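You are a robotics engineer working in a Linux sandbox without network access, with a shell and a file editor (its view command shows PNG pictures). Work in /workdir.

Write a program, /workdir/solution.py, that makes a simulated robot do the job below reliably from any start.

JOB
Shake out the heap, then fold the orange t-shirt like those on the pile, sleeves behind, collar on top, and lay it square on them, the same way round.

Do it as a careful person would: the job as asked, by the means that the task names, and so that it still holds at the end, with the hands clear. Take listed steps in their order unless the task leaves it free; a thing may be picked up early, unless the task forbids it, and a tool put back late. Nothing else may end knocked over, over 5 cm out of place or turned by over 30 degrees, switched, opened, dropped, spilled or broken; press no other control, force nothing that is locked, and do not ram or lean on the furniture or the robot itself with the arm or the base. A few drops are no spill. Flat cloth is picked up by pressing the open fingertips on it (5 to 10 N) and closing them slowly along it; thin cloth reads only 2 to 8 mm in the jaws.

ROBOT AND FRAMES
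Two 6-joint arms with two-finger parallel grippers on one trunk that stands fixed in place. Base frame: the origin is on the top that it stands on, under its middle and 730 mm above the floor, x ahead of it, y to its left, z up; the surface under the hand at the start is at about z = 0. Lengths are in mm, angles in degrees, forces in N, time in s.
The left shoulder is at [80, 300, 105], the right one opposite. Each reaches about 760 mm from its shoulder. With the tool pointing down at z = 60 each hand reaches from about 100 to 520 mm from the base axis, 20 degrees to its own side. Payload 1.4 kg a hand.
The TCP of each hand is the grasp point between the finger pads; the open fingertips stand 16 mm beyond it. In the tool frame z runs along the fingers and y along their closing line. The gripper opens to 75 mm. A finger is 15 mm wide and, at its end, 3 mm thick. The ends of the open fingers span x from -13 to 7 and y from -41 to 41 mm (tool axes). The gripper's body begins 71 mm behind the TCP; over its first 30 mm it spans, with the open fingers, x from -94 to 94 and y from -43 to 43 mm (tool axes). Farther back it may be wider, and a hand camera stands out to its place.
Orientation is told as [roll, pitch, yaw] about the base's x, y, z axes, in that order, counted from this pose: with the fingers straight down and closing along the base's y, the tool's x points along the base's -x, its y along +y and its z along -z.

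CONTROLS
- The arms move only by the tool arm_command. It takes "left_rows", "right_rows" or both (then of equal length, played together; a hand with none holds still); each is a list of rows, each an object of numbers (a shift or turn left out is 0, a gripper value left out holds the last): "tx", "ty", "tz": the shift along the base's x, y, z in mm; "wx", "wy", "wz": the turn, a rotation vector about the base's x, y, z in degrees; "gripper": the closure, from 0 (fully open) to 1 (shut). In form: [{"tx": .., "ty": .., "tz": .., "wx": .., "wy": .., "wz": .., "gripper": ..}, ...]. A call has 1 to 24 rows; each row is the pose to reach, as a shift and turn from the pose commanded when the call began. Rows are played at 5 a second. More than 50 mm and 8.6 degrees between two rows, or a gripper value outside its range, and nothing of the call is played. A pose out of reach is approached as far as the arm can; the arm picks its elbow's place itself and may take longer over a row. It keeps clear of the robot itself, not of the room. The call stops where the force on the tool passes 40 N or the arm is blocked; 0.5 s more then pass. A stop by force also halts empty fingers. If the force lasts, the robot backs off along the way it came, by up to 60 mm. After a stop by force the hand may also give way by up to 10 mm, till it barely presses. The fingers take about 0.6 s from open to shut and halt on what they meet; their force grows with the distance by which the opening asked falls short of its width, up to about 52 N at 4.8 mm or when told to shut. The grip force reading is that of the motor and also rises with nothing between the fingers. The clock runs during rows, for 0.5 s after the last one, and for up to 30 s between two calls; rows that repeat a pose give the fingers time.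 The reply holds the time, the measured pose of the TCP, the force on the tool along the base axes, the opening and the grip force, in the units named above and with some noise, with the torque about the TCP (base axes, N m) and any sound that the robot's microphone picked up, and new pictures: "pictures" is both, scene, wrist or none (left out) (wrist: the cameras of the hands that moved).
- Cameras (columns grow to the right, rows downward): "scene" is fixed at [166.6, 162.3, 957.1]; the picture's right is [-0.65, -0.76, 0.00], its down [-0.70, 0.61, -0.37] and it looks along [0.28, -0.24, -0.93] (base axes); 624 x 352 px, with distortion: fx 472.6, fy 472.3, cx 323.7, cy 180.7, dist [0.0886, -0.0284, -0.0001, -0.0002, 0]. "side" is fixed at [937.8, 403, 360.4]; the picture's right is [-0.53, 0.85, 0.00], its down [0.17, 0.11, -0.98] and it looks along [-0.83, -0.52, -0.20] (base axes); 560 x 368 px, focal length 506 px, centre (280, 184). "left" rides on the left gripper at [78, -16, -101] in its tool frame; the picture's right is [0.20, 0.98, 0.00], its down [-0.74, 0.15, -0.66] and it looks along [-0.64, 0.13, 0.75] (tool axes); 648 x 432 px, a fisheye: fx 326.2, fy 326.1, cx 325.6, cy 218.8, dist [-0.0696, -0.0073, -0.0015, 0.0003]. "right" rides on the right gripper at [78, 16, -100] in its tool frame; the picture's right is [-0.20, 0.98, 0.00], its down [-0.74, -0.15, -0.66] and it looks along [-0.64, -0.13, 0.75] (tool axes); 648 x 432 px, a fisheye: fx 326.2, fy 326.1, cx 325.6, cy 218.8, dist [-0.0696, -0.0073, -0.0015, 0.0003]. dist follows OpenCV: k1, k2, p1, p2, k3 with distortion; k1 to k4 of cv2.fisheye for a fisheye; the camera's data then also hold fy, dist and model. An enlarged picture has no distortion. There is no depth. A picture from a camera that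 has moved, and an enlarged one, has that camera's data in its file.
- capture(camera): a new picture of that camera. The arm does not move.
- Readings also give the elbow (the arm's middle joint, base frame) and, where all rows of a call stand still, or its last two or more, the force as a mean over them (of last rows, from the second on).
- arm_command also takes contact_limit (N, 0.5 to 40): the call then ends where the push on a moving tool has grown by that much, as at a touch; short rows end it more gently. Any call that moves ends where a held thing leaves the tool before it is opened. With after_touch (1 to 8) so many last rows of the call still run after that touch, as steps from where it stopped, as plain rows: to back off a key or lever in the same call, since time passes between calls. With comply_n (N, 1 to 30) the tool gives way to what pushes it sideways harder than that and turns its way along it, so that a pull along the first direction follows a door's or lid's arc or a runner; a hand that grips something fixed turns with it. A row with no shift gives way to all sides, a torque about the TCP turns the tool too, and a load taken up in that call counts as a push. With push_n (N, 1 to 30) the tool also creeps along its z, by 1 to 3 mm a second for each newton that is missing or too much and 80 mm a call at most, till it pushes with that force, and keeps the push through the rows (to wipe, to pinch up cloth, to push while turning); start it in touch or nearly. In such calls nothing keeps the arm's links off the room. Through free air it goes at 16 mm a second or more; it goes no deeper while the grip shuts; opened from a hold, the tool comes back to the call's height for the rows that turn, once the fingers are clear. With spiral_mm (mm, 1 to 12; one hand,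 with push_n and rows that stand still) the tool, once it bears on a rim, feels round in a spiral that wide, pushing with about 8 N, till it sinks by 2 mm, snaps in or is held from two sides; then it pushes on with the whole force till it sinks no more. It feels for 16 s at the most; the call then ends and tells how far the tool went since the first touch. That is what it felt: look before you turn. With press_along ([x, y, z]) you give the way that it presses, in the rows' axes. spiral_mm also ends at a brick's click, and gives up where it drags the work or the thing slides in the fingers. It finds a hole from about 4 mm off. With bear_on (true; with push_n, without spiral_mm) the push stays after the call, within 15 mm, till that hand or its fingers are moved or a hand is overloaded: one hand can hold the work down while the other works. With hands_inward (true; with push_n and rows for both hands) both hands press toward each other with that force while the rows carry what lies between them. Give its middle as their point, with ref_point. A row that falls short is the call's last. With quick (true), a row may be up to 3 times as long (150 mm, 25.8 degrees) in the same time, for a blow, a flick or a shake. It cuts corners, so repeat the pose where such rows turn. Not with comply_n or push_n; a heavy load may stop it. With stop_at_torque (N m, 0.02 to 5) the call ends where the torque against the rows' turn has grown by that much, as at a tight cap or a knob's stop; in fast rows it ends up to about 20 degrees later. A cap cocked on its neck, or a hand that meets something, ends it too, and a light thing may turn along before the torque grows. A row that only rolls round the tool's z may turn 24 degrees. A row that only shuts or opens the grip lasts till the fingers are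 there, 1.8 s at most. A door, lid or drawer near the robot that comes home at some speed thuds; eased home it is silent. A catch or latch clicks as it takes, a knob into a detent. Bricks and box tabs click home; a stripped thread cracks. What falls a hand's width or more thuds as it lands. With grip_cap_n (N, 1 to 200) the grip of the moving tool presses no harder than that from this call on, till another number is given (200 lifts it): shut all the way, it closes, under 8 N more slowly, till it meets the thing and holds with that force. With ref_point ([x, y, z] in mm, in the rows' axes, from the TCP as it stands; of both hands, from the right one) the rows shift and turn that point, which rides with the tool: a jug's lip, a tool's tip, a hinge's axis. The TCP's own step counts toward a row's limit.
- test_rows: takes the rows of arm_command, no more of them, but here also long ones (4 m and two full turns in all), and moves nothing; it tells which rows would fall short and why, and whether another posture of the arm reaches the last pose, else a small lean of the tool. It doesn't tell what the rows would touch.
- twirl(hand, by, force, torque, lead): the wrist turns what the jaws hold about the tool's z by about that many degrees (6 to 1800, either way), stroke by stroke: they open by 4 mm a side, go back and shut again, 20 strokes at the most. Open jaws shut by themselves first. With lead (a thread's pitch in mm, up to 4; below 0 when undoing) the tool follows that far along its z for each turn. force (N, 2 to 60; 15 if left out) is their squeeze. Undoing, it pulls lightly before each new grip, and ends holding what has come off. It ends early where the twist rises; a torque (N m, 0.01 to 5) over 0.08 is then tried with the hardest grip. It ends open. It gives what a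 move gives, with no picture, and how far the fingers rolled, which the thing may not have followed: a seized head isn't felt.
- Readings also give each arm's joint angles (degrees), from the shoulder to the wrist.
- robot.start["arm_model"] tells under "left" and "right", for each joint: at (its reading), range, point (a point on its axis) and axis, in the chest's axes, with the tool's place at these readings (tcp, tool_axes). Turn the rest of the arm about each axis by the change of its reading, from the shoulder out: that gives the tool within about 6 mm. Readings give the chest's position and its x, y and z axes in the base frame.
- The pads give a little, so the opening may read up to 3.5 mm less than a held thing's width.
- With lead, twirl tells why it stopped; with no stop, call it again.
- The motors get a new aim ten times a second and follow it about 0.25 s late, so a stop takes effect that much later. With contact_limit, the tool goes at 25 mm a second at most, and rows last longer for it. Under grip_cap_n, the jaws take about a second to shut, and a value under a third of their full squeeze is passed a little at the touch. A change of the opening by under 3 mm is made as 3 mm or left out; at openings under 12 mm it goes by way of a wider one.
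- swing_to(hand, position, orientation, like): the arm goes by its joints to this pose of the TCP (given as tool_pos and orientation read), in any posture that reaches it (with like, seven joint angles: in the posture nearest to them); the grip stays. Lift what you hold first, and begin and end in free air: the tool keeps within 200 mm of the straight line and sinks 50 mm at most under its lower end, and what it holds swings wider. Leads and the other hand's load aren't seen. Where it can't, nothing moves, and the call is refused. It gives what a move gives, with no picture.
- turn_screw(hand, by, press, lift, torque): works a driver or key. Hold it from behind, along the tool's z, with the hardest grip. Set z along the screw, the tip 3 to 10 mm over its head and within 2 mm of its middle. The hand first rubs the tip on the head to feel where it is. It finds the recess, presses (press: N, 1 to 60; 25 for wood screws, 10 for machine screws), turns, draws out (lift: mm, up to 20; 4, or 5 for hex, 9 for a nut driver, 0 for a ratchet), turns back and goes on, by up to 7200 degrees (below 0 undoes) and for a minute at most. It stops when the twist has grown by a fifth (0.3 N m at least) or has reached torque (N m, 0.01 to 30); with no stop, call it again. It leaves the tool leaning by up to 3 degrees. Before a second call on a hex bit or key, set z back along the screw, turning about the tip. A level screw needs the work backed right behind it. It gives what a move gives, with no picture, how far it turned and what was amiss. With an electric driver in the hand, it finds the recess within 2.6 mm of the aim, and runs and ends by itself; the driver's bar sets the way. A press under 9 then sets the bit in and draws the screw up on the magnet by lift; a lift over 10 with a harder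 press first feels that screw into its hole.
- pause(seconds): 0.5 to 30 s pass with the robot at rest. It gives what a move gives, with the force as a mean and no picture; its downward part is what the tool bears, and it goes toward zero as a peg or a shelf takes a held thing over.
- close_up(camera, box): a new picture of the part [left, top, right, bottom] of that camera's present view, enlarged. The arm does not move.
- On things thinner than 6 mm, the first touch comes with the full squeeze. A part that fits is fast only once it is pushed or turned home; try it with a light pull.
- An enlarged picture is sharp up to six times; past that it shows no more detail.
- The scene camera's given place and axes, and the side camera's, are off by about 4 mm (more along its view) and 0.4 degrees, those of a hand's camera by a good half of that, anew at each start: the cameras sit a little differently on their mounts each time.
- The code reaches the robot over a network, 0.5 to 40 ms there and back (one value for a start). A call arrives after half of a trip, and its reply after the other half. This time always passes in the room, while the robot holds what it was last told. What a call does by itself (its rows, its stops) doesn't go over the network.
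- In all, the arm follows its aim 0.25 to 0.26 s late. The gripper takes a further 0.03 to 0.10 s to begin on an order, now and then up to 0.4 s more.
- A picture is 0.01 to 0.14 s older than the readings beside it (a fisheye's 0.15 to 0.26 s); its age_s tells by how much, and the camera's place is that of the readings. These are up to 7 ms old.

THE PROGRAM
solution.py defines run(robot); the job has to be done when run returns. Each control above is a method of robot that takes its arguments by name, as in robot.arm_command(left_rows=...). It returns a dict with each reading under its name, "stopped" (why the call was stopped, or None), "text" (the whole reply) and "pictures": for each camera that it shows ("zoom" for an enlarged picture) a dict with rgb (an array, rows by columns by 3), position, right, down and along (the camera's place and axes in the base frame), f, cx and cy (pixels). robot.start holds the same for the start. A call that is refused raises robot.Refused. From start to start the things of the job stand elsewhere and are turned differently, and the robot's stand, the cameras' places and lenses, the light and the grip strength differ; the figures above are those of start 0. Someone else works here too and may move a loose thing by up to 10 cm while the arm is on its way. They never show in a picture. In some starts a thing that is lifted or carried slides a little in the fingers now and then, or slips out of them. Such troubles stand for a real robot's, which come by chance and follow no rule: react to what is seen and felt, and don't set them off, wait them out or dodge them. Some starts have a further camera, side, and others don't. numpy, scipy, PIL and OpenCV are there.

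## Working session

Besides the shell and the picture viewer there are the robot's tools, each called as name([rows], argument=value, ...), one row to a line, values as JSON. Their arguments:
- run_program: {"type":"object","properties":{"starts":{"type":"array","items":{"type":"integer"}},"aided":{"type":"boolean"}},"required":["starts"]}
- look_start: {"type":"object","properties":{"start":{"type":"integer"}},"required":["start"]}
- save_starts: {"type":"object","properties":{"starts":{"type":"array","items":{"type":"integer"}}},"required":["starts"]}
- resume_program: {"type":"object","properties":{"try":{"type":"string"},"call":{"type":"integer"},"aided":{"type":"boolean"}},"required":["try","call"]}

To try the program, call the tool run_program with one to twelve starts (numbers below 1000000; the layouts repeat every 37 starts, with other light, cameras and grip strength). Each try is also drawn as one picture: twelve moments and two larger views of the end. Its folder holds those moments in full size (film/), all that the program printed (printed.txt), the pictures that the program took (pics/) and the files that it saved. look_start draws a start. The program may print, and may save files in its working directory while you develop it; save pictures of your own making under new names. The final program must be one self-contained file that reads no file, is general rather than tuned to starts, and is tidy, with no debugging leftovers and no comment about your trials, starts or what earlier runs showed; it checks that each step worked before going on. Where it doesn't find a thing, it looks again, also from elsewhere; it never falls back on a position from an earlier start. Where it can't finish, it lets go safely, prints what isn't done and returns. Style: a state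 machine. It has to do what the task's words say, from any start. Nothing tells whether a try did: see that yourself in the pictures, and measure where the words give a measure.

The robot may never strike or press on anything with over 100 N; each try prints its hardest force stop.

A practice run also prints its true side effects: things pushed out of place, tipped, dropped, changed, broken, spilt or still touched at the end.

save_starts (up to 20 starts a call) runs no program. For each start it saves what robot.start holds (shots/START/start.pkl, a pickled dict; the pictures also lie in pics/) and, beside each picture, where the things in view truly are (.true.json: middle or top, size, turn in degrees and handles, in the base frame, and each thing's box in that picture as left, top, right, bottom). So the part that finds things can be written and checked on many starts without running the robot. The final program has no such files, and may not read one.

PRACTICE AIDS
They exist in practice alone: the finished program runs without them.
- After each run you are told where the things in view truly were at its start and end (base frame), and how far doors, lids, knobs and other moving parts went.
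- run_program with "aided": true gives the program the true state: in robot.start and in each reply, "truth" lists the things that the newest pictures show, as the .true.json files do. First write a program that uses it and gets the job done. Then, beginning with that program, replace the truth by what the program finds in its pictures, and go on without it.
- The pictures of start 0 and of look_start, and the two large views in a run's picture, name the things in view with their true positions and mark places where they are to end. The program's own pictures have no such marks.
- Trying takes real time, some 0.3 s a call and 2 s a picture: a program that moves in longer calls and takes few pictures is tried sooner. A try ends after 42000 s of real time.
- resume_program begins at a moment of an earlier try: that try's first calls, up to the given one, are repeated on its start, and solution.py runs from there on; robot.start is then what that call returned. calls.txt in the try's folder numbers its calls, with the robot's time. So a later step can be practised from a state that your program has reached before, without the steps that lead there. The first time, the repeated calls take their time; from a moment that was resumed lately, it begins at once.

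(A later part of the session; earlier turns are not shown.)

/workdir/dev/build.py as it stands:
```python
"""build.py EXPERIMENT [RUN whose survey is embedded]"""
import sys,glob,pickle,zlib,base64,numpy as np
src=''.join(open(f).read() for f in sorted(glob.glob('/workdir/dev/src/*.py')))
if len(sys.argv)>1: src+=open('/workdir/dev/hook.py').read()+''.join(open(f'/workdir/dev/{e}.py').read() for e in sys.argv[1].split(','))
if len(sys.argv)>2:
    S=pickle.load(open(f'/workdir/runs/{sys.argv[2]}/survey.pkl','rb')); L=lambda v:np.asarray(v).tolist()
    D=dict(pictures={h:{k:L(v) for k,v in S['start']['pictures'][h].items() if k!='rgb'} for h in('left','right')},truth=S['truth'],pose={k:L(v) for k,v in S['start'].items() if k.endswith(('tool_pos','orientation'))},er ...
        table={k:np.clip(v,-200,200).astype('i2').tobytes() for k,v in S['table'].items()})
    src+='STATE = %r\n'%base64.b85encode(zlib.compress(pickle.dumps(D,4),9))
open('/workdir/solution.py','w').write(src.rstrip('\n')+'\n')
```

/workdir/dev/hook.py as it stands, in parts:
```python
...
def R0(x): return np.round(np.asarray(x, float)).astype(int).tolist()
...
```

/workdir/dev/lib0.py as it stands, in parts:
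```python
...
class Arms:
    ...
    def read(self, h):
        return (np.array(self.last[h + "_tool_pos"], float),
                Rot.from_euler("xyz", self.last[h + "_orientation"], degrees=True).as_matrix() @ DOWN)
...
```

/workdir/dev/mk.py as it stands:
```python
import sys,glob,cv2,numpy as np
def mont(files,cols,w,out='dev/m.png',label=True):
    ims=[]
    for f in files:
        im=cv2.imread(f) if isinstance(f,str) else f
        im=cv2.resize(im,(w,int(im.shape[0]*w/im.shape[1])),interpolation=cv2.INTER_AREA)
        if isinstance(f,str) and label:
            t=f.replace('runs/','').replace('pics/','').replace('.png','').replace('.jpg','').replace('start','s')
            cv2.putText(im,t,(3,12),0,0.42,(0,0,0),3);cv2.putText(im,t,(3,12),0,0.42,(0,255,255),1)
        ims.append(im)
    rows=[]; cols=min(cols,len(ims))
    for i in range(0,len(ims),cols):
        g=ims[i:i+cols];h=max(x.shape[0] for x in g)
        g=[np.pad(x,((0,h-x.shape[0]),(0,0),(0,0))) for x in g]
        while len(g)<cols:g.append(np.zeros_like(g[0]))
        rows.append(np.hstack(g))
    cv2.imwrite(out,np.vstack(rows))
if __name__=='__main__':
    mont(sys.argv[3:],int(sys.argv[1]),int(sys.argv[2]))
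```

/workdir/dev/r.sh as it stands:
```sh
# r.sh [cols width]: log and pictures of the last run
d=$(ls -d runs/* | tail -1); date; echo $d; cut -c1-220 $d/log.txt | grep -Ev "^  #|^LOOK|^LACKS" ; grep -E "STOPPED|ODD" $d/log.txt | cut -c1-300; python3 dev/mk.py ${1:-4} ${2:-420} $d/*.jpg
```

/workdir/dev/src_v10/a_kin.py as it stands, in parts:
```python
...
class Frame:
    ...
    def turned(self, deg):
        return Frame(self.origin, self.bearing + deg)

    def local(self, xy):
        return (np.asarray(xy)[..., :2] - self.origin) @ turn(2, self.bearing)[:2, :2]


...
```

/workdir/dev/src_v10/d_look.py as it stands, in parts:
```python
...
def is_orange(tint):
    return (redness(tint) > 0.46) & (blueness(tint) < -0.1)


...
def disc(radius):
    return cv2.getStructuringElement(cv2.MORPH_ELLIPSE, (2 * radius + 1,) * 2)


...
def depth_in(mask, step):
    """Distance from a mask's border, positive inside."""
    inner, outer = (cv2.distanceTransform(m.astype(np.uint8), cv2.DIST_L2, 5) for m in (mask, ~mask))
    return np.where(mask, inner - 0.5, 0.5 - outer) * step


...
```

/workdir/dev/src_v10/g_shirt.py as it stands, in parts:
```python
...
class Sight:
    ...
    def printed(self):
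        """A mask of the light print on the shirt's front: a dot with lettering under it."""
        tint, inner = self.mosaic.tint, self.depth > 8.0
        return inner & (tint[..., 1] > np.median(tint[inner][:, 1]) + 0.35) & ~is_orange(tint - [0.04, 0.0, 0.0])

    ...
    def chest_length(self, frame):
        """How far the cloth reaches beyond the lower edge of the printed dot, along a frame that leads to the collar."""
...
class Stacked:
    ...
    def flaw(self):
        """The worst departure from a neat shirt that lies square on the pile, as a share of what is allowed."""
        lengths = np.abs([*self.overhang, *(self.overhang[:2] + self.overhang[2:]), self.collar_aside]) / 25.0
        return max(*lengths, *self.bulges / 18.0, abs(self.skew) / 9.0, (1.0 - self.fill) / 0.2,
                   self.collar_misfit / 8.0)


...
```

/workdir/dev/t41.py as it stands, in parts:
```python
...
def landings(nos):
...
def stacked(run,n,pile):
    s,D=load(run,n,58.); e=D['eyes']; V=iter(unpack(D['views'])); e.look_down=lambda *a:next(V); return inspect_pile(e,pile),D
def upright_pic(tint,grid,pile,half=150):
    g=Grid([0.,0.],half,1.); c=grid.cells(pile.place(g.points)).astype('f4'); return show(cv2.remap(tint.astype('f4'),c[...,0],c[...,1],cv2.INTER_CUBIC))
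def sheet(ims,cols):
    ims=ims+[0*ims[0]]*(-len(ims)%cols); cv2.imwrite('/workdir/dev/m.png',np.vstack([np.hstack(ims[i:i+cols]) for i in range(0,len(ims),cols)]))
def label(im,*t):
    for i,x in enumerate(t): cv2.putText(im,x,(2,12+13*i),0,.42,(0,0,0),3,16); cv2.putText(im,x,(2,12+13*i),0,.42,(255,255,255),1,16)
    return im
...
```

resume_program(try="075_start148", call=230, aided=true)

```text
start 148: the program ran to its end; ended at 443 s after 40 calls; force stops 0; side effects: none; picture: runs/086_start148/film.png
truly, at the start (base frame, mm): orange t-shirt middle [396.0, -240.0, 32.0], its own corners (two of the hem, then the upper outer ends) [[386.0, -284.0, 2.0], [380.0, -221.0, 1.0], [374.0, -143.0, 1.0], [458.0, -262.0, 1.0]], the middle of its top edge [379.0, -210.0, 51.0], 20% lying open; folded blue t-shirt middle [431.0, 169.0, 39.0], turned 108.0 degrees; folded white t-shirt middle [429.0, 171.0, 18.0], turned 105.0 degrees; linen board middle [431.0, 175.0, 4.0], turned 107.0 degrees; small wash basket middle [172.0, -657.0, 33.0], turned 94.0 degrees
truly, at the end (base frame, mm): orange t-shirt middle [414.0, 178.0, 62.0], its own corners (two of the hem, then the upper outer ends) [[432.0, 99.0, 64.0], [404.0, 131.0, 56.0], [373.0, 135.0, 59.0], [411.0, 159.0, 63.0]], the middle of its top edge [411.0, 61.0, 46.0], 27% lying open; folded blue t-shirt middle [423.0, 202.0, 39.0], turned 105.0 degrees; folded white t-shirt middle [428.0, 173.0, 18.0], turned 105.0 degrees; linen board middle [431.0, 175.0, 4.0], turned 107.0 degrees; small wash basket middle [172.0, -657.0, 33.0], turned 94.0 degrees
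```

```bash
cd /workdir; sh dev/r.sh 5 300;  python3 dev/build.py m0,trace,gl,x1,m1,m4,m5 075_start148
```

```text
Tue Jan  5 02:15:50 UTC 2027
runs/086_start148
BRUSH [('r', (0, 0, 0), (0, 0, -15), 4.6)]
PACKET [489, -26] 268.2 [236, 216] short -10 fill 0.83
PINCH [('l', (0, -20, 0), (0, -20, 0), 2.9)] [-6]
WIDTHS [7.2]
OVERHANG far,left,near,right [21, 34, -1, 12] b [7, 10, 8, 16] skew -8 fill 0.67 collar 50 5.1 flaw 1.99 False 92.0
NOTE sides [85, 102, 114, 122, 119] [79, 101, 84, 66, 54]
```

View /workdir/dev/m.png

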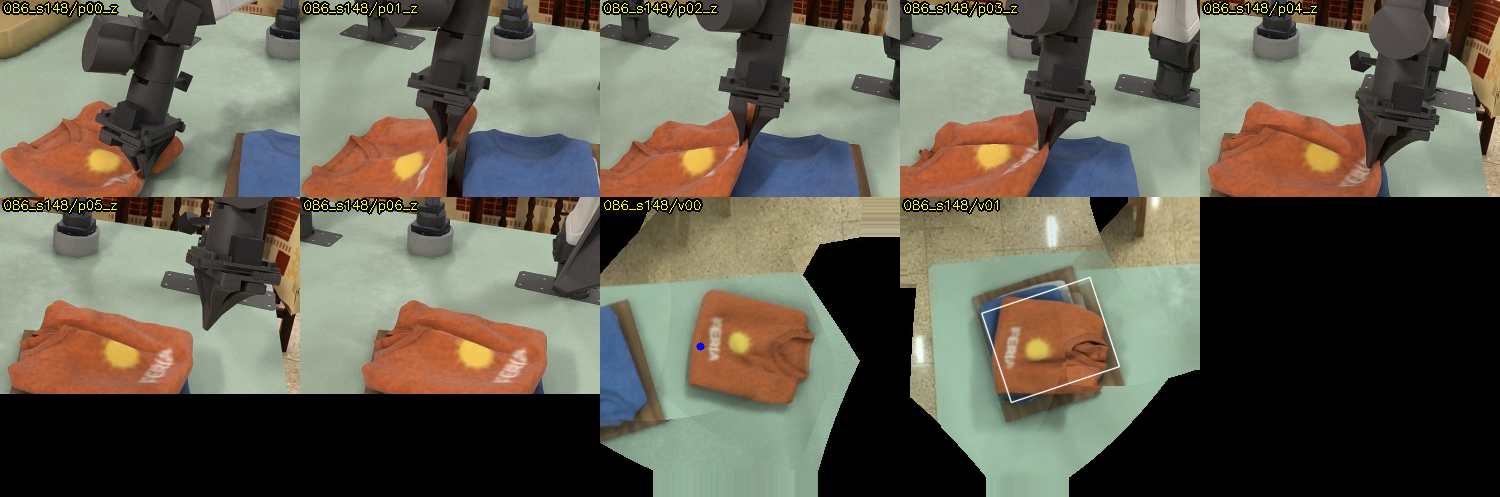

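resume_program(try="075_start148", call=230, aided=true)

```text
start 148: the program ran to its end; ended at 473 s after 69 calls; force stops 0; side effects: none; picture: runs/087_start148/film.png
truly, at the start (base frame, mm): orange t-shirt middle [396.0, -240.0, 32.0], its own corners (two of the hem, then the upper outer ends) [[386.0, -284.0, 2.0], [380.0, -221.0, 1.0], [374.0, -143.0, 1.0], [458.0, -262.0, 1.0]], the middle of its top edge [379.0, -210.0, 51.0], 20% lying open; folded blue t-shirt middle [431.0, 169.0, 39.0], turned 108.0 degrees; folded white t-shirt middle [429.0, 171.0, 18.0], turned 105.0 degrees; linen board middle [431.0, 175.0, 4.0], turned 107.0 degrees; small wash basket middle [172.0, -657.0, 33.0], turned 94.0 degrees
truly, at the end (base frame, mm): orange t-shirt middle [461.0, 156.0, 67.0], its own corners (two of the hem, then the upper outer ends) [[409.0, 102.0, 62.0], [403.0, 191.0, 70.0], [407.0, 219.0, 58.0], [451.0, 151.0, 55.0]], the middle of its top edge [364.0, 100.0, 52.0], 29% lying open; folded blue t-shirt middle [431.0, 169.0, 39.0], turned 108.0 degrees; folded white t-shirt middle [429.0, 171.0, 18.0], turned 105.0 degrees; linen board middle [431.0, 175.0, 4.0], turned 107.0 degrees
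```

```bash
cd /workdir; sh dev/r.sh 6 270
```

```text
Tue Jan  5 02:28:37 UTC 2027
runs/087_start148
PINCH [('r', (0, -30, 0), (0, -70, 0), 20.1)] [0]
OVERHANG far,left,near,right [18, -17, -11, 11] b [3, 1, 7, 15] skew -5 fill 0.73 collar 31 9.3 flaw 1.36 False 113.0
NOTE sides [69, 75, 76, 75, 70] [104, 89, 55, 52, 55]
SIDE 1 0.0 lack 20
PINCH [('l', (0, -10, 0), (0, -10, 0), 0.4)] [-6]
WIDTHS [8.0]
OVERHANG far,left,near,right [15, 29, -14, -12] b [2, 5, 10, 26] skew -4 fill 0.77 collar 27 2.0 flaw 1.44 True 97.0
NOTE sides [117, 118, 118, 122, 123] [69, 56, 42, 38, 38]
SIDE -1 0.0 lack 54
PINCH [('l', (0, -20, 0), (0, -20, 0), 3.1)] [-6]
WIDTHS [8.0]
OVERHANG far,left,near,right [9, -11, -3, 32] b [1, 5, 15, 14] skew -3 fill 0.81 collar -17 2.9 flaw 1.29 True 96.0
NOTE sides [70, 75, 77, 80, 81] [126, 112, 105, 111, 111]
```

View /workdir/dev/m.png

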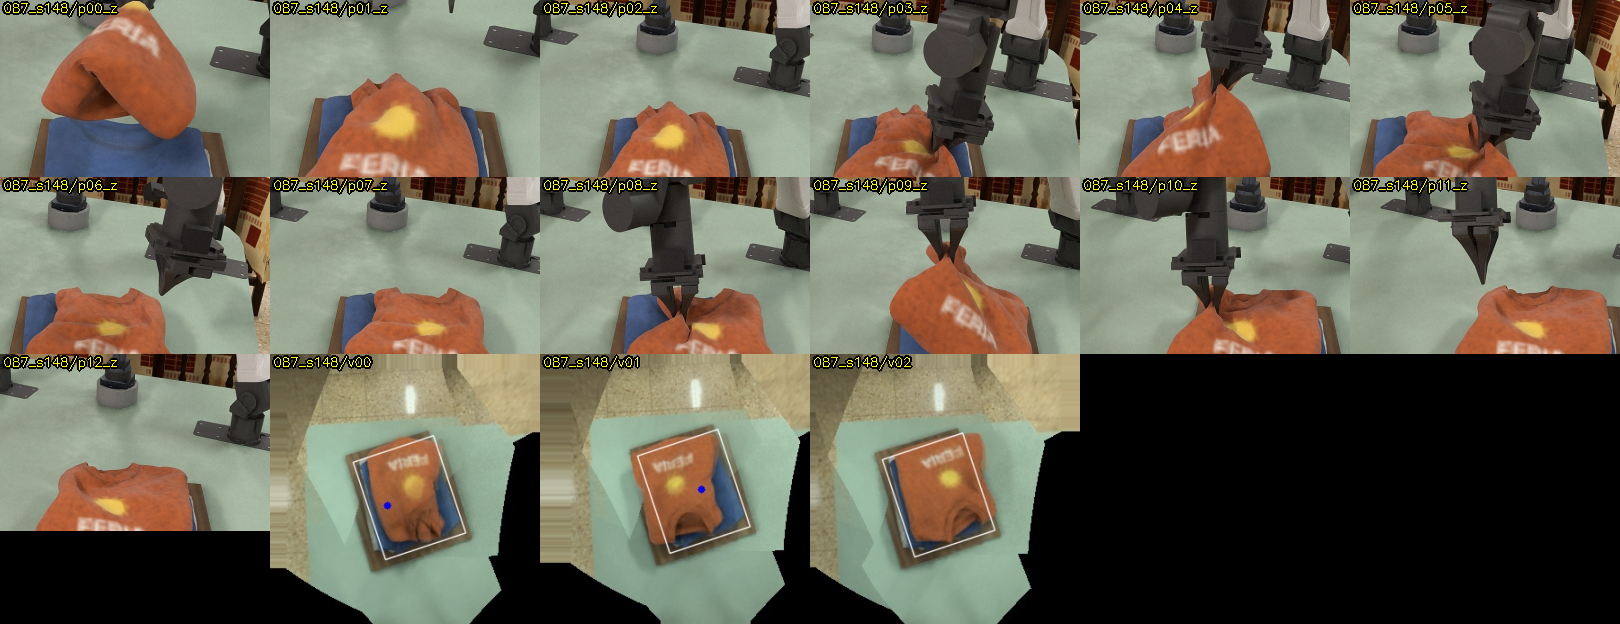

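```bash
cd /workdir; ls runs/087*/pics | tail -8; cat dev/fin.py; python3 - <<'EOF'
import cv2,glob,numpy as np
fs=sorted(glob.glob('/workdir/runs/087*/pics/*.png'))[-6:]
ims=[cv2.resize(cv2.imread(f),(540,360)) for f in fs]
cv2.imwrite('/workdir/dev/m.png',np.vstack([np.hstack(ims[:3]),np.hstack(ims[3:])]))
EOF
```

```text
339_left.json
339_left.png
341_right.json
341_right.png
342_side.json
342_side.png
343_zoom.json
343_zoom.png
"""fin.py RUNNO [starts]: strip, packet and landing of each try"""
import sys,glob,re,os
fs=[]
for d in sorted(glob.glob(f'runs/{sys.argv[1]}*'),key=lambda d:int(re.search(r'start(\d+)',d)[1])):
    s=re.search(r'start(\d+)',d)[1]
    if sys.argv[2:] and s not in sys.argv[2:]: continue
    t=open(d+'/log.txt').read(); L=[l for l in t.split('\n')]
    i=max([k for k,l in enumerate(L) if 'fold_sides -> FOLD_IN_HALF' in l],default=None)
    print('==',s,int(s)%37)
    if i is None: continue
    for l in L[i:]:
        if l.startswith(('BODY','PINCH','PACKET','OVER','SETB','NOTE','BRUSH','HALT')): print('  ',l[:150])
    fs+=sorted(glob.glob(d+'/v*.jpg'))[-3:]
os.system('python3 dev/mk.py 6 300 '+' '.join(fs))
```

View /workdir/dev/m.png

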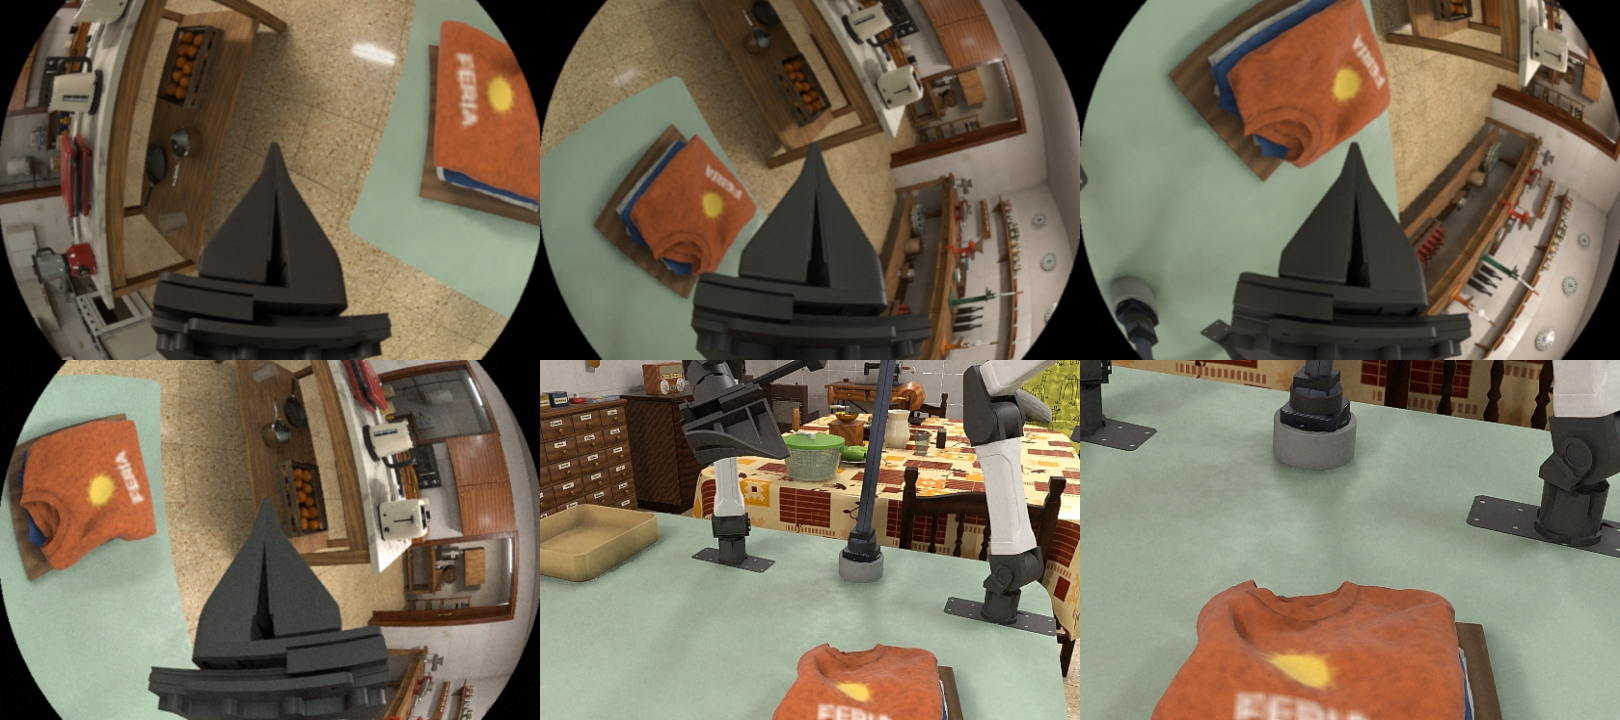

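```bash
cd /workdir; for d in runs/075* runs/076* runs/080*; do echo $d $(grep -E "^PACKET" $d/log.txt | tail -1 | cut -c8-) "|" $(grep -E "^OVERH" $d/log.txt | head -1 | cut -c30-); done; cat dev/trace.py dev/x1.py dev/x2.py; sed -n 40,80p dev/hook.py; cat dev/t45.py; grep -n "" runs/087_start148/calls.txt | sed -n '231,260p' | cut -d: -f2 | tr '\n' ';'
```

```text
runs/075_start148 [432, -216] 204.5 [232, 200] short -9 fill 0.95 | [-26, 22, 7, 7] b [2, 2, 6, 1] skew 0 fill 0.90 collar -17 5.6 flaw 1.16 True 105.0
runs/075_start149 [418, -229] 200.1 [224, 191] short -6 fill 0.93 | [-12, 9, 8, 7] b [4, 3, 5, 2] skew -0 fill 0.89 collar -13 5.2 flaw 0.65 True 104.0
runs/075_start150 |
runs/075_start151 |
runs/075_start153 [435, -228] 204.1 [228, 228] short -10 fill 0.86 |
runs/075_start155 [298, -245] 178.9 [211, 182] short -8 fill 0.84 | [-16, -1, -30, -20] b [11, 2, 6, 6] skew -3 fill 0.77 collar 15 4.1 flaw 1.85 True 112.0
runs/075_start157 |
runs/075_start158 [439, -279] 211.7 [234, 202] short -7 fill 0.92 | [-29, 4, 10, 20] b [2, 9, 3, 4] skew 2 fill 0.85 collar -33 6.1 flaw 1.30 True 106.0
runs/075_start163 [406, -205] 190.9 [214, 200] short 15 fill 0.89 | [-9, 7, 3, 4] b [1, 3, 7, 2] skew 0 fill 0.89 collar 6 3.0 flaw 0.54 True 93.0
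runs/075_start166 [322, -139] 207.5 [195, 191] short -5 fill 0.90 |
runs/075_start174 [378, -187] 201.8 [214, 171] short -4 fill 0.93 | [-5, 7, -6, -10] b [2, 4, 11, 4] skew 0 fill 0.85 collar -3 2.2 flaw 0.73 True 91.0
runs/075_start181 [443, -224] 207.3 [227, 209] short -2 fill 0.90 | [-17, 0, 14, 40] b [14, 9, 6, 5] skew 2 fill 0.72 collar -31 4.5 flaw 1.60 False 105.0
runs/076_start148 [431, -216] 204.6 [232, 201] short -7 fill 0.95 | [7, 12, 10, 10] b [1, 3, 6, 3] skew -1 fill 0.90 collar -28 5.7 flaw 1.13 True 88.0
runs/080_start148 [516, 239] 218.4 [209, 162] short 28 fill 0.89 | [-11, 3, 20, 36] b [5, 6, 6, 13] skew -6 fill 0.80 collar 5 4.9 flaw 1.56 True 86.0
# ======== tracing of the real job
TAG = ['']; PEND = []
def flush_look(marks=(), lines=(), tag=''):
    if PEND:
        eyes, s, call, extra = PEND.pop(); n, SPY[0].n = SPY[0].n, call
        save_sight(SPY[0], eyes, s, '%d #%d %s %s' % (NLOOK[0], call, TAG[0], tag), marks, list(lines) + extra); SPY[0].n = n
def wrapped(owner, name):
    def deco(f):
        old = owner[name] if isinstance(owner, dict) else getattr(owner, name)
        def new(*a, **k): return f(old, *a, **k)
        owner.__setitem__(name, new) if isinstance(owner, dict) else setattr(owner, name, new)
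    return deco
@wrapped(globals(), 'look_at_shirt')
def _(old, eyes, around, z=3.0, colour=is_orange):
    flush_look(); s = old(eyes, around, z, colour)
    if colour is is_orange: PEND.append((eyes, s, SPY[0].n, []))
    return s
@wrapped(globals(), 'find_pile')
def _(old, *a):
    f = old(*a); p = SPY[0].truth.get('folded blue t-shirt')
    log('PILE', R0(f.origin), round(f.bearing, 1), p and ('truth at', R0(f.local(p['centre'])), round(wrap(p['yaw'] - 90 - f.bearing), 1))); return f
@wrapped(globals(), 'trace_body')
def _(old, *a):
    b = old(*a); log('BODY', R0(b.frame.origin), round(b.frame.bearing), 'len %.0f k %.1f' % (b.length, b.collar_misfit), R0(b.edges(1)[::2]), R0(b.edges(-1)[::2]))
    if PEND: PEND[0][3].extend(b.frame.place([[0, k], [b.length, k]]) for k in (HALF_STRIP, -HALF_STRIP))
    return b
@wrapped(Hands, 'pinch')
def _(old, self, plan, *a):
    flush_look([o.stroke.way[0] for o in plan.values()]); log('PINCH', brief(plan), [int(np.ravel(r.stroke.slant)[0]) for r in plan.values()]); return old(self, plan, *a)
@wrapped(Hands, 'brush')
def _(old, self, plan, *a):
    flush_look([o.stroke.way[0] for o in plan.values()]); log('BRUSH', brief(plan)); return old(self, plan, *a)
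@wrapped(Table, 'chart')
def _(old, self, eyes, views):
    m = old(self, eyes, views); robot = SPY[0]
    pickle.dump(dict(start=dict(robot.start), views=pack(views), truth=dict(robot.truth), errors=errors_of(eyes.rig), colour=eyes.table_colour, table={k: v for k, v in self.__dict__.items() if isinstance(v, np.ndarray)}), open('survey.pkl', 'wb'))
    return m
@wrapped(Mosaic, '__init__')
def _(old, self, eyes, views, *a): self.views = list(views); old(self, eyes, views, *a)
@wrapped(globals(), 'trace_packet')
def _(old, *a):
    p = old(*a); log('PACKET', R0(p.frame.origin), round(p.frame.bearing, 1), R0([p.length, p.width]), 'short %.0f' % p.shortfall(), 'fill %.2f' % (p.sight.area / p.length / p.width)); return p
@wrapped(globals(), 'inspect_pile')
def _(old, eyes, pile):
    flush_look(); k = old(eyes, pile); PEND.append((eyes, k.sight, SPY[0].n, [pile.place((CORNERS * FOLDED_HALF)[[0, 1, 2, 3, 0]])])); T = SPY[0].truth.get('orange t-shirt')
    log('OVERHANG far,left,near,right', R0(k.overhang), 'b', R0(k.bulges), 'skew %.0f fill %.2f collar %.0f %.1f flaw %.2f' % (k.skew, k.fill, k.collar_aside, k.collar_misfit, k.flaw()), k.is_folded(), T and T['top_z']); log('LACKS', R0(k.lacks()), T and (R0(np.c_[pile.local(np.array(T['own_corners'])), np.array(T['own_corners'])[:, 2]]), R0(pile.local(T['neck'])))); return k
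@wrapped(Hands, 'plan_onward')
def _(old, self, ways, across=0.0, **m):
    r = old(self, ways, across, **m)
    if 'wipe' in m: log('LAYDOWN span %.0f' % norm(ways['left'][0] - ways['right'][0]), R0((ways['left'][-1] + ways['right'][-1]) / 2), 'run %.0f' % norm((ways['left'][0] - ways['left'][-1])[:2]), 'pull %.0f' % ((self.rig.lag('left') - self.rig.lag('right'))[:2] @ heading(across + 90.)), bool(r))
    return r
def traced(name):
    @wrapped(Job, name)
    def _(old, self, *a):
        if not a:
            if time.time() - SPY[0].t0 > CAP: raise Halt('time')
        TAG[0] = name; t0 = time.process_time()
        try: r = old(self, *a)
        except Setback as e: log('SETBACK', name, e); raise
        if not a and r.name.lower() != name: log('STATE', name, '->', r.name, 'call', SPY[0].n, 't %.0f real %.0f cpu %.1f' % (SPY[0].t, time.time() - SPY[0].t0, time.process_time() - t0))
        return r
for _n in 'survey shake_out fold_sides fold_in_half smooth stack square_up turn_face_down spread_by_hem spread_by_tips fetch'.split(): traced(_n)
def main(robot): Job(robot).run()
CAP = 5800
@wrapped(Job, 'square_up')
def _(old, self):
    r = old(self)
    if r is not State.SQUARE_UP: snap(SPY[0])
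    if r is State.SHAKE_OUT and time.time() - SPY[0].t0 > CAP - 2200: raise Halt('checked')
    return r
CAP = 4200
@wrapped(Job, 'shake_out')
def _(old, self):
    if time.time() - SPY[0].t0 > 2700 or self.fold: raise Halt('slow')
    return old(self)
@wrapped(Job, 'square_up')
def _(old, self):
    TAG[0] = 'square_up'
    widths(inspect_pile(self.eyes, self.pile)); snap(SPY[0]); raise Halt('checked')
@wrapped(Hands, 'let_go')
def _(old, self, plan):
    if TAG[0] in ('stack', 'fold_in_half'):
        try: zoom(SPY[0], np.mean([self.tip(h) for h in plan], 0))
        except Exception: pass
    return old(self, plan)
    robot.start = dict(robot.start, pictures=S['pictures']); robot.truth = {**S['truth'], **robot.truth}
    rig = Rig(robot); rig.cameras = {h: Camera(dict(S['pose'], pictures=S['pictures']), h) for h in HANDS}; rig.arms = {h: Arm(h, np.array(e)) for h, e in S['errors'].items()}; eyes = Eyes(rig); eyes.table_colour = {h: np.array(c) for h, c in S['colour'].items()}
    rig.opening = {h: 0.0 if rig.width(h) < 15 else rig.width(h) for h in HANDS}
    table = Table(); table.__dict__.update({k: np.frombuffer(v, 'i2').reshape(table.grid.shape).astype(bool if k == 'bare' else float) for k, v in S['table'].items()})
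    return rig, eyes, table, Hands(rig, table)
NSNAP = [0]
def snap(robot, cams=('scene', 'side')):
    for c in cams:
        try: cv2.imwrite('p%02d_%s.jpg' % (NSNAP[0], c), robot.capture(camera=c)['pictures'][c]['rgb'][..., ::-1])
        except Exception: pass
    NSNAP[0] += 1
def att(r, i):
    k = np.nanargmin(np.abs(r.choices[i] - r.postures[i]).sum(1)); return (int(wrap(TWIST[k] - 90, 180)), int(LEAN[k]), int(ROLL[k]))
def brief(plan): return plan and [(h[0], att(r, 2), att(r, -4), round(float(r.cost), 1)) for h, r in plan.items()]
class Halt(Exception): pass
CAP = 600; SPY = [None]
def flush_look(): pass
def run(robot):
    SPY[0] = robot = Spy(robot)
    try: main(robot)
    except Halt as e: log('HALT', e)
    except Exception: log(traceback.format_exc())
    flush_look()
exec(open('/workdir/dev/ld.py').read()); log=print
exec(open('/workdir/dev/m4.py').read())
H=hands_of('075_start148'); s,D=load('075_start148',10,10.); p=trace_packet(s,Frame(np.array([432., -216.]), 204.5)); pile=Frame(np.array([432.,170.]),18.4)
if __name__=='__main__': print(brief(plan_roof(H,"right",p,pile)))
231 399.7 s arm_command;232 400.7 s arm_command;233 401.4 s arm_command;234 406.7 s arm_command;235 407.4 s arm_command;236 407.4 s capture;237 407.4 s close_up;238 409.0 s arm_command;239 409.0 s capture;240 409.0 s close_up;241 412.2 s arm_command;242 412.2 s capture;243 414.9 s arm_command;244 416.9 s arm_command;245 416.9 s capture;246 418.4 s arm_command;247 418.4 s capture;248 421.6 s arm_command;249 421.6 s capture;250 421.8 s capture;251 421.8 s close_up;252 427.8 s arm_command;253 428.6 s arm_command;254 428.6 s capture;255 428.6 s close_up;256 430.9 s arm_command;257 430.9 s capture;258 430.9 s close_up;259 433.3 s arm_command;260 433.3 s capture;
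```

```bash
cd /workdir/dev/src; cat c_rig.py d_look.py
```

```text
# ---------------------------------------------------------------- motion

class Setback(Exception):
    """A step did not go as planned, so that the things have to be looked at anew."""


class Lost(Setback):
    """A shirt is not where it was, so that the whole table has to be searched."""


PARK = np.array([-60.0, -20.0, 75.0, 80.0, 90.0, 0.0])
DRAWN_IN = np.array([-60.0, -35.0, 83.0, 78.0, 90.0, 0.0])
JAWS, HELD_WIDTH = 75.0, 0.9
ROW_NAMES = ("tx", "ty", "tz", "wx", "wy", "wz", "gripper")
# Paces, as the longest step between two rows.
CREEP, GENTLE, CARRYING, STEADY, BRISK, FLICK = 14.0, 26.0, 33.0, 46.0, 90.0, 140.0


def between(keys, stations):
    """Values at fractional row numbers of a table."""
    keys = np.asarray(keys, float)
    flat = keys.reshape(len(keys), -1)
    columns = [np.interp(stations, np.arange(len(keys)), column) for column in flat.T]
    return np.stack(columns, -1).reshape(np.shape(stations) + keys.shape[1:])


def dense(keys, count):
    """A table with `count` rows on each of its legs."""
    return between(keys, np.arange(count * (len(keys) - 1) + 1) / count)


class Rig:
    """Both arms. Moves are queued as rows of postures and jaw openings, and played by flush."""

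    def __init__(self, robot):
        self.robot, self.reply = robot, robot.start
        self.cameras = {hand: Camera(robot.start, hand) for hand in HANDS}
        self.arms = {hand: Arm(hand, np.zeros(len(ERROR_SIZES))) for hand in HANDS}
        self.random = np.random.default_rng(0)
        self.opening = dict.fromkeys(HANDS, JAWS)
        self.queue, self.aim, self.commanded = [], {}, {}
        self.adrift = False     # whether a move has ended early, which leaves the commanded pose in doubt
        self.take_stock()

    def take_stock(self):
        self.queue = []
        self.aim = self.joints()
        self.commanded = {hand: read_pose(self.reply, hand) for hand in HANDS}

    def joints(self):
        return {hand: read_joints(self.reply, hand) for hand in HANDS}

    def lag(self, hand):
        """How far the tool is held back from its aim."""
        return np.subtract(*self.arms[hand].pose([self.aim[hand], read_joints(self.reply, hand)])[0])

    def width(self, hand):
        return self.reply[hand + "_width"]

    def stay(self, rows=1, openings=None):
        self.opening = {**self.opening, **(openings or {})}
        self.queue += [(self.aim, self.opening)] * rows

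    def lead(self, paths, pace, openings=None):
        """Queue rows that take each of these hands through its postures, all in step."""
        keys = {hand: np.vstack([self.aim[hand], path]) for hand, path in paths.items()}
        legs = max(map(len, keys.values())) - 1
        stations = np.linspace(0, legs, 24 * legs + 1)
        effort = np.full(24 * legs, 1e-6)
        for hand, postures in keys.items():
            q = between(postures, stations)
            p, axes = NOMINAL[hand].pose(q)
            turns = Rotation.from_matrix(axes[1:] @ axes[:-1].transpose(0, 2, 1)).magnitude()
            effort = np.maximum.reduce([effort, norm(np.diff(p, axis=0)), 6.0 * np.degrees(turns),
                                        4.5 * np.abs(np.diff(q, axis=0)).max(1)])
        spent = np.r_[0.0, np.cumsum(effort)]
        for station in np.interp(np.linspace(0, spent[-1], int(np.ceil(spent[-1] / pace)) + 1)[1:], spent, stations):
            self.aim = {**self.aim, **{hand: between(postures, station) for hand, postures in keys.items()}}
            self.stay(1, openings)

    def rows(self, hand, steps):
        """These steps as a table of shifts, turns and closures from the pose commanded last."""
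        origin, origin_axes = self.commanded[hand]
        p, axes = NOMINAL[hand].pose([aim[hand] for aim, _ in steps])
        turns = Rotation.from_matrix(axes @ origin_axes.T).as_rotvec(degrees=True)
        return np.c_[p - origin, turns, [1.0 - opening[hand] / JAWS for _, opening in steps]]

    def flush(self):
        while self.queue:
            tables = {hand: self.rows(hand, self.queue[:24]) for hand in HANDS}
            # A call stays short of a half turn, where the rotation vector jumps.
            count = min(np.cumprod(norm(table[:, 3:6]) < 160.0).sum() for table in tables.values())
            rows = {h + "_rows": [dict(zip(ROW_NAMES, row)) for row in tables[h][:count].tolist()] for h in HANDS}
            try:
                self.reply = self.robot.arm_command(**rows, quick=True)
            except self.robot.Refused as refusal:
                self.queue, self.aim = [], self.joints()
                raise Setback(f"a move was refused: {refusal}") from refusal
            stop = self.reply["stopped"] or ""
            slip = re.search(r"row (\d+) \((left|right) hand\): the held thing left", stop)
            shortfalls = re.findall(r"short by ([\d.]+) mm and ([\d.]+) degrees", self.reply["text"])
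            if slip and self.width(slip[2]) >= HELD_WIDTH:
                # Cloth that buckles between the jaws ends a call as if it had slipped out.
                self.commanded = {hand: read_pose(self.reply, hand) for hand in HANDS}
                self.queue = self.queue[max(int(slip[1]) - 1, 1):]
            elif stop or (np.array(shortfalls, float) > 4.0).any():
                self.reply, self.adrift = self.robot.pause(seconds=0.5), True
                self.take_stock()
                raise Setback(f"a move ended early: {stop or 'out of reach'}")
            else:
                self.commanded = {hand: NOMINAL[hand].pose(self.queue[count - 1][0][hand]) for hand in HANDS}
                self.queue = self.queue[count:]

    def gaps(self, pairs):
        """For pairs of postures: each arm's height, gap to the robot and outreach, and the gap between the arms."""
        balls = [self.arms[hand].balls(pairs[:, i]) for i, hand in enumerate(HANDS)]
        heights = [(b[:, FROM_ELBOW, 2] - BALL_RADII[FROM_ELBOW]).min(-1) for b in balls]
        return np.stack(heights + [own_gap(b) for b in balls] + [*outreach(pairs).T, arms_gap(*balls)], -1)

    def travel(self, goals, openings=None):
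        """Queue a way through free air to these postures."""
        ends = np.array([[self.aim[hand] for hand in HANDS], [goals.get(hand, self.aim[hand]) for hand in HANDS]])
        needed = np.minimum([100.0, 100.0, 15.0, 15.0, 50.0, 50.0, 30.0], self.gaps(ends).min(0) - 3.0)
        # Detours lead through blends of the two ends and the drawn-in posture, with the first joint blended apart.
        blends = self.random.dirichlet([0.3] * 3, (1500, 2, 2, 2))[..., [0, 1, 1, 1, 1, 1], :]
        detours = (blends * np.stack([*ends, [DRAWN_IN] * 2], -1)).sum(-1)
        ways = [ends] + [np.array([ends[0], *detour[:1 + i % 2], ends[1]]) for i, detour in enumerate(detours)]
        for way in sorted(ways, key=lambda w: np.abs(np.diff(w, axis=0)).max((1, 2)).sum() + 10 * len(w)):
            if (self.gaps(between(way, np.linspace(0, len(way) - 1, 20 * len(way)))) > needed).all():
                for pair in way[1:]:
                    self.lead(dict(zip(HANDS, pair)), BRISK, openings)
                return
        raise Setback("the arms find no free way")

    def park(self):
        """Park both arms. A swing to the very pose that they are in makes the commanded pose certain again."""
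        self.travel(dict.fromkeys(HANDS, PARK))
        self.flush()
        for hand in HANDS * self.adrift:
            p, axes = NOMINAL[hand].pose(PARK)
            orientation = Rotation.from_matrix(axes @ FINGERS_DOWN).as_euler("xyz", degrees=True)
            try:
                self.reply = self.robot.swing_to(hand=hand, position=p.tolist(), orientation=orientation.tolist())
            except self.robot.Refused as refusal:
                raise Setback(f"a swing was refused: {refusal}") from refusal
            self.commanded[hand] = p, axes
        self.adrift = False

    def photograph(self, hand, q):
        """A view from this posture, with the other arm parked."""
        self.travel({hand: q, OTHER[hand]: PARK}, dict.fromkeys(HANDS, 0.0))
        self.stay(2)
        self.flush()
        return View(hand, self.robot.capture(camera=hand)["pictures"][hand]["rgb"], self.joints())


# ---------------------------------------------------------------- looking

# Postures from which a hand's camera sees the marks and, between them, everything within the arm's reach.
SURVEY = np.array([
    [8, 23, 35, 67, 77, -109], [38, -10, 111, 76, 145, -95], [38, -36, 130, 76, 143, -77],
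    [1, -29, 126, 70, 138, -91], [-67, -19, 118, 71, 130, -63], [-106, -26, 107, 77, 132, -107],
    [-111, -41, 99, 76, 100, 109], [-47, -30, 97, 80, 21, 108], [-25, -41, 131, 71, 23, 80],
    [-4, -17, 94, 63, 81, 106], [26, 13, 105, -2, 24, 107], [44, 4, 102, -14, 24, 104],
    [58, 13, 76, 80, 84, 93], [42, -4, 107, 78, 34, 73], [39, -17, 110, 78, 57, 28],
    [46, 23, 53, 77, 76, -49], [51, 16, 71, 60, 60, -62]], float)


def redness(tint):
    return tint[..., 0] - tint[..., 1]


def blueness(tint):
    return tint[..., 2] - tint[..., 1]


def is_table(tint):
    return (np.abs(redness(tint)) < 0.11) & (np.abs(blueness(tint)) < 0.13) & (tint[..., 1] > -0.9)


def is_orange(tint):
    return (redness(tint) > 0.46) & (blueness(tint) < -0.1)


def is_blue(tint):
    return blueness(tint) - redness(tint) > 0.3


def disc(radius):
    return cv2.getStructuringElement(cv2.MORPH_ELLIPSE, (2 * radius + 1,) * 2)


def opened(mask, radius):
    return cv2.morphologyEx(mask.astype(np.uint8), cv2.MORPH_OPEN, disc(radius)) > 0


def closed(mask, radius):
    return cv2.morphologyEx(mask.astype(np.uint8), cv2.MORPH_CLOSE, disc(radius)) > 0


def depth_in(mask, step):
    """Distance from a mask's border, positive inside."""
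    inner, outer = (cv2.distanceTransform(m.astype(np.uint8), cv2.DIST_L2, 5) for m in (mask, ~mask))
    return np.where(mask, inner - 0.5, 0.5 - outer) * step


class Mosaic:
    """Several views laid on one level patch. Colours are tints: logarithms relative to the table's colour."""

    def __init__(self, eyes, views, grid, z):
        self.grid = grid
        pictures, self.details = map(np.array, zip(*(grid.picture(eyes.rig, view, z) for view in views)))
        self.tints = np.log(pictures + 4.0) - np.array([eyes.table_colour[v.hand] for v in views])[:, None, None]
        self.seen = self.details.max(0) > 0.1
        weights = self.details ** 6 + 1e-20
        self.tint = (self.tints * weights[..., None]).sum(0) / weights.sum(0)[..., None]

    def share(self, test):
        return (test(self.tints) * self.details ** 2).sum(0) / ((self.details ** 2).sum(0) + 1e-9) * self.seen

    def mask(self, test):
        """Where all good views agree on the colour; this leaves out what a raised thing only hides."""
        return (test(self.tints) | (self.details < 0.55 * self.details.max(0))).all(0) & self.seen


class Eyes:
    """Chooses where to look from, and takes the views."""

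    def __init__(self, rig):
        self.rig, self.table_colour = rig, {}
        self.postures = rig.random.uniform([-130, -45, 35, -50, 18, -110], [160, 70, 150, 83, 162, 110], (45000, 6))
        arm = rig.arms["left"]
        balls, (origins, axes) = arm.balls(self.postures), rig.cameras["left"].place(arm, self.postures)
        high = ((balls[:, FROM_ELBOW, 2] - BALL_RADII[FROM_ELBOW]).min(1) > 175) & (origins[:, 2] > 330) & (axes[:, 2, 2] < -0.3)
        beside_mast = (np.hypot(np.maximum(balls[..., 0], 0.0), balls[..., 1]) - BALL_RADII).min(1)
        clear = (own_gap(balls) > 50) & (beside_mast > 100) & (outreach(self.postures) > 55)
        self.postures = self.postures[high & clear & (balls[..., 1].min(1) > -100)]

    def survey(self, hand, jitter=0.0):
        postures = np.clip(SURVEY + self.rig.random.uniform(-jitter, jitter, SURVEY.shape), JOINT_LOW, JOINT_HIGH)
        return [self.rig.photograph(hand, q) for q in postures]

    def learn_colours(self, views):
        grid = Grid([[0.0, -180.0], [260.0, 180.0]], 0.0, 6.0)
        for hand in HANDS:
            pictures = [grid.picture(self.rig, view, 0.0) for view in views if view.hand == hand]
            colours = np.log(np.concatenate([rgb[detail > 0] for rgb, detail in pictures]) + 4.0)
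            self.table_colour[hand] = np.median(colours - colours[:, 1:2], 0) + np.median(colours[:, 1])

    def prospects(self, points):
        """For each hand and posture and each point: the size of a pixel there, and the slope of the line of sight."""
        sizes, slopes = [], []
        for hand in HANDS:
            origins, _, margins = sighting(self.rig, hand, {hand: self.postures, OTHER[hand]: PARK}, points)
            away = points - origins[:, None]
            size = norm(away) ** 2 / -away[..., 2] / self.rig.cameras[hand].focal[0]
            sizes.append(np.where(margins > 8, size, 30.0))
            slopes.append(away[..., :2] / -away[..., 2:])
        return np.concatenate(sizes), np.concatenate(slopes)

    def photograph(self, prospect):
        hand, posture = divmod(int(prospect), len(self.postures))
        return self.rig.photograph(HANDS[hand], self.postures[posture])

    def look(self, points, count, z=0.0):
        """Views that show edges of any direction at these points sharply, and not from behind."""
        sizes, slopes = self.prospects(at_height(points, z))
        behind = np.maximum(slopes @ heading(np.arange(0.0, 360.0, 90.0)).T, 0.0)
        blurs, chosen = (2.0 * sizes[..., None] + 8.0 * behind).reshape(len(sizes), -1), [0] * count
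        for i in list(range(count)) * 2:
            others = blurs[chosen[:i] + chosen[i + 1:]].min(0, initial=60.0)
            chosen[i] = np.minimum(blurs, others).sum(1).argmin()
        return [self.photograph(prospect) for prospect in sorted(set(chosen))]

    def look_down(self, edge, outward, z):
        """A view from straight over an edge, in which what stands out shows alike at every height."""
        sizes, slopes = self.prospects(at_height(np.vstack([edge + shift * outward for shift in (-50.0, 50.0)]), z))
        return self.photograph((sizes.mean(1) + 8.0 * np.abs(slopes.mean(1) @ outward + 0.05)).argmin())


# ---------------------------------------------------------------- the table

PILE_TOP = 50.0


class Table:
    """Where the table is free for the shirt, and how high a hand has to stay elsewhere."""

    def __init__(self):
        self.grid = Grid([[-620.0, -980.0], [900.0, 980.0]], 0.0, 6.0)
        self.bare = np.zeros(self.grid.shape, bool)
        self.heights, self.awkward_lanes = None, []
        self.inland = self.clearance = self.room = None     # distances from the edge, from things, and from anything

    def chart(self, eyes, views):
        mosaic = Mosaic(eyes, views, self.grid, 0.0)
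        bare = mosaic.share(lambda tint: is_table(tint) | is_orange(tint)) > 0.3
        if self.inland is None:
            border = self.grid.outline(opened(mosaic.share(is_table) > 0.5, 3))
            if border is None:
                raise Setback("the table is not in sight")
            self.inland = depth_in(self.grid.fill(cv2.convexHull(border.astype(np.float32))[:, 0]), self.grid.step)
            self.bare = bare
        self.bare = np.where(mosaic.details.max(0) > 0.42, bare, self.bare) & (self.inland > 0)
        plates = (np.abs(np.abs(self.grid.points - [60.0, 0.0]) - [0.0, 300.0]) < [40.0, 104.0]).all(-1)
        free = opened(closed(self.bare | plates, 2), 2)
        self.room = depth_in(free & ~plates, self.grid.step)
        self.clearance = depth_in((free | (self.inland < 20)) & ~plates, self.grid.step)
        by_pile = depth_in(opened(mosaic.share(is_blue) > 0.6, 3), self.grid.step) > -75.0
        heights = np.select([self.inland < -80, free | (self.inland < 10), by_pile], [150.0, 0.0, PILE_TOP - 4.0], 66.0)
        self.heights = cv2.dilate(heights, disc(5))
        return mosaic

    def has_changed(self, sight):
        """Whether something stands beside the shirt where the table was bare."""
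        strange = sight.mosaic.mask(lambda tint: (np.abs(redness(tint) - blueness(tint)) > 0.3) & ~is_orange(tint))
        was_bare = self.grid.sample(self.room, sight.grid.points) > 25.0
        return opened(strange & was_bare & (sight.depth < -20.0), 6).any()
```

```bash
cd /workdir; cat dev/t41.py; cat dev/gl.py | head -20
```

```text
exec(open('/workdir/dev/t40.py').read().split("if __name__")[0])
def landings(nos):
    for no in nos:
        for d in sorted(glob.glob(f'/workdir/runs/{no}*'),key=lambda d:int(re.search(r'start(\d+)',d)[1])):
            if not os.path.exists(d+'/log.txt'): continue
            pile=Frame(np.array([474.,202.]),-23.); over=None
            for l in open(d+'/log.txt'):
                if m:=re.match(r'PILE \[(-?\d+), (-?\d+)\] (\S+)',l): pile=Frame(np.array([float(m[1]),float(m[2])]),float(m[3]))
                if l.startswith('OVERH'): over=l
                if over and (m:=re.match(r'LOOK (\d+)',l)): yield d.split('/')[-1],int(m[1]),pile,over.split()[-1]; over=None
def stacked(run,n,pile):
    s,D=load(run,n,58.); e=D['eyes']; V=iter(unpack(D['views'])); e.look_down=lambda *a:next(V); return inspect_pile(e,pile),D
def upright_pic(tint,grid,pile,half=150):
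    g=Grid([0.,0.],half,1.); c=grid.cells(pile.place(g.points)).astype('f4'); return show(cv2.remap(tint.astype('f4'),c[...,0],c[...,1],cv2.INTER_CUBIC))
def sheet(ims,cols):
    ims=ims+[0*ims[0]]*(-len(ims)%cols); cv2.imwrite('/workdir/dev/m.png',np.vstack([np.hstack(ims[i:i+cols]) for i in range(0,len(ims),cols)]))
def label(im,*t):
    for i,x in enumerate(t): cv2.putText(im,x,(2,12+13*i),0,.42,(0,0,0),3,16); cv2.putText(im,x,(2,12+13*i),0,.42,(255,255,255),1,16)
    return im
if __name__=='__main__':
  ims=[]; seen=set()
  for run,n,pile,top_z in landings(sys.argv[1:]):
    if run in seen: continue
    seen.add(run); k,D=stacked(run,n,pile); m=k.sight.mosaic; i=m.details[:,k.sight.mask].mean(1).argmax()
    ims.append(label(upright_pic(m.tints[i],m.grid,pile,135),f'{run} {n} z{top_z}','flaw %.2f'%k.flaw()))
  sheet(ims,6)
def job_of(robot, pile, body=None, around=None):
    rig, eyes, table, hands = resumed(robot); j = Job.__new__(Job); r0 = robot.start
    j.__init__(robot); j.rig, j.eyes, j.table, j.hands = rig, eyes, table, hands
    j.pile = Frame(np.array(pile[:2], float), pile[2])
    if body:
        f = Frame(np.array(body[:2], float), body[2]); j.around = f.place([[0, 100], [0, -100], [420, 100], [420, -100]]); j.body = trace_body(j.look(5.), f); j.tucks = 1
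    return j
def end_at(s, f, v, way):
    L = f.local(s.outline); sel = abs(L[:, 1] - v) < 4; return s.outline[sel][(way * L[sel, 0]).argmax()]
def carry_snap(robot, hands, plan, cuts, pace):
    hands.pinch(plan)
    for a, b in zip([3] + cuts, cuts + [-3]):
        hands.advance(plan, slice(a, b), pace); hands.check_hold(plan); snap(robot, ('side',))
    log('WIDTHS', [hands.rig.width(h) for h in plan]); hands.let_go(plan)
def final(robot, j):
    inspect_pile(j.eyes, j.pile); snap(robot)
```

```bash
cd /workdir; sed -i 's/pile=Frame(np.array(\[474.,202.\]),-23.); over=None/pile=Frame(np.array([432.,170.]),18.4) if "148" in d else Frame(np.array([474.,202.]),-23.); over=None/' dev/t41.py
cat > dev/t47.py <<'EOF'
exec(open('/workdir/dev/t41.py').read().split("if __name__=='__main__':\n  ims")[0])
ims=[]
def crease(k):
    s=k.sight; m=s.mosaic; u=k.pile.local(s.grid.points)[...,0]; near=-114-k.overhang[2]
    zone=(s.depth>14)&(u>near+62)&(depth_in(s.printed(),2.)<-8); out=[]
    for t,d in zip(m.tints,m.details):
        z=zone&(d>0)&(depth_in(is_orange(t-[.04,0,0]),2.)>8)
        if z.sum()<.6*zone.sum(): continue
        g=cv2.GaussianBlur(t[...,0].astype('f4'),(0,0),1.); b=cv2.morphologyEx(g,cv2.MORPH_BLACKHAT,disc(7)); out.append(np.percentile(b[z],99))
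    return R0(np.array(out)*100)
cnt={}
for run,n,pile,top_z in landings(sys.argv[1:]):
    cnt[run]=cnt.get(run,0)+1
    if run[:3] in('075','080') and cnt[run]>1: continue
    k,D=stacked(run,n,pile); m=k.sight.mosaic; i=m.details[:,k.sight.mask].mean(1).argmax()
    ims.append(label(upright_pic(m.tints[i],m.grid,pile,135),f'{run[:3]}_{run[9:]} {n} z{top_z} f%.2f'%k.flaw(),f'{crease(k)} ch %.0f'%k.sight.chest_length(pile.turned(180))))
sheet(ims,6)
EOF
python3 dev/t47.py 073 075 076 077 078 082 085 087
```

```text
(no output)
```

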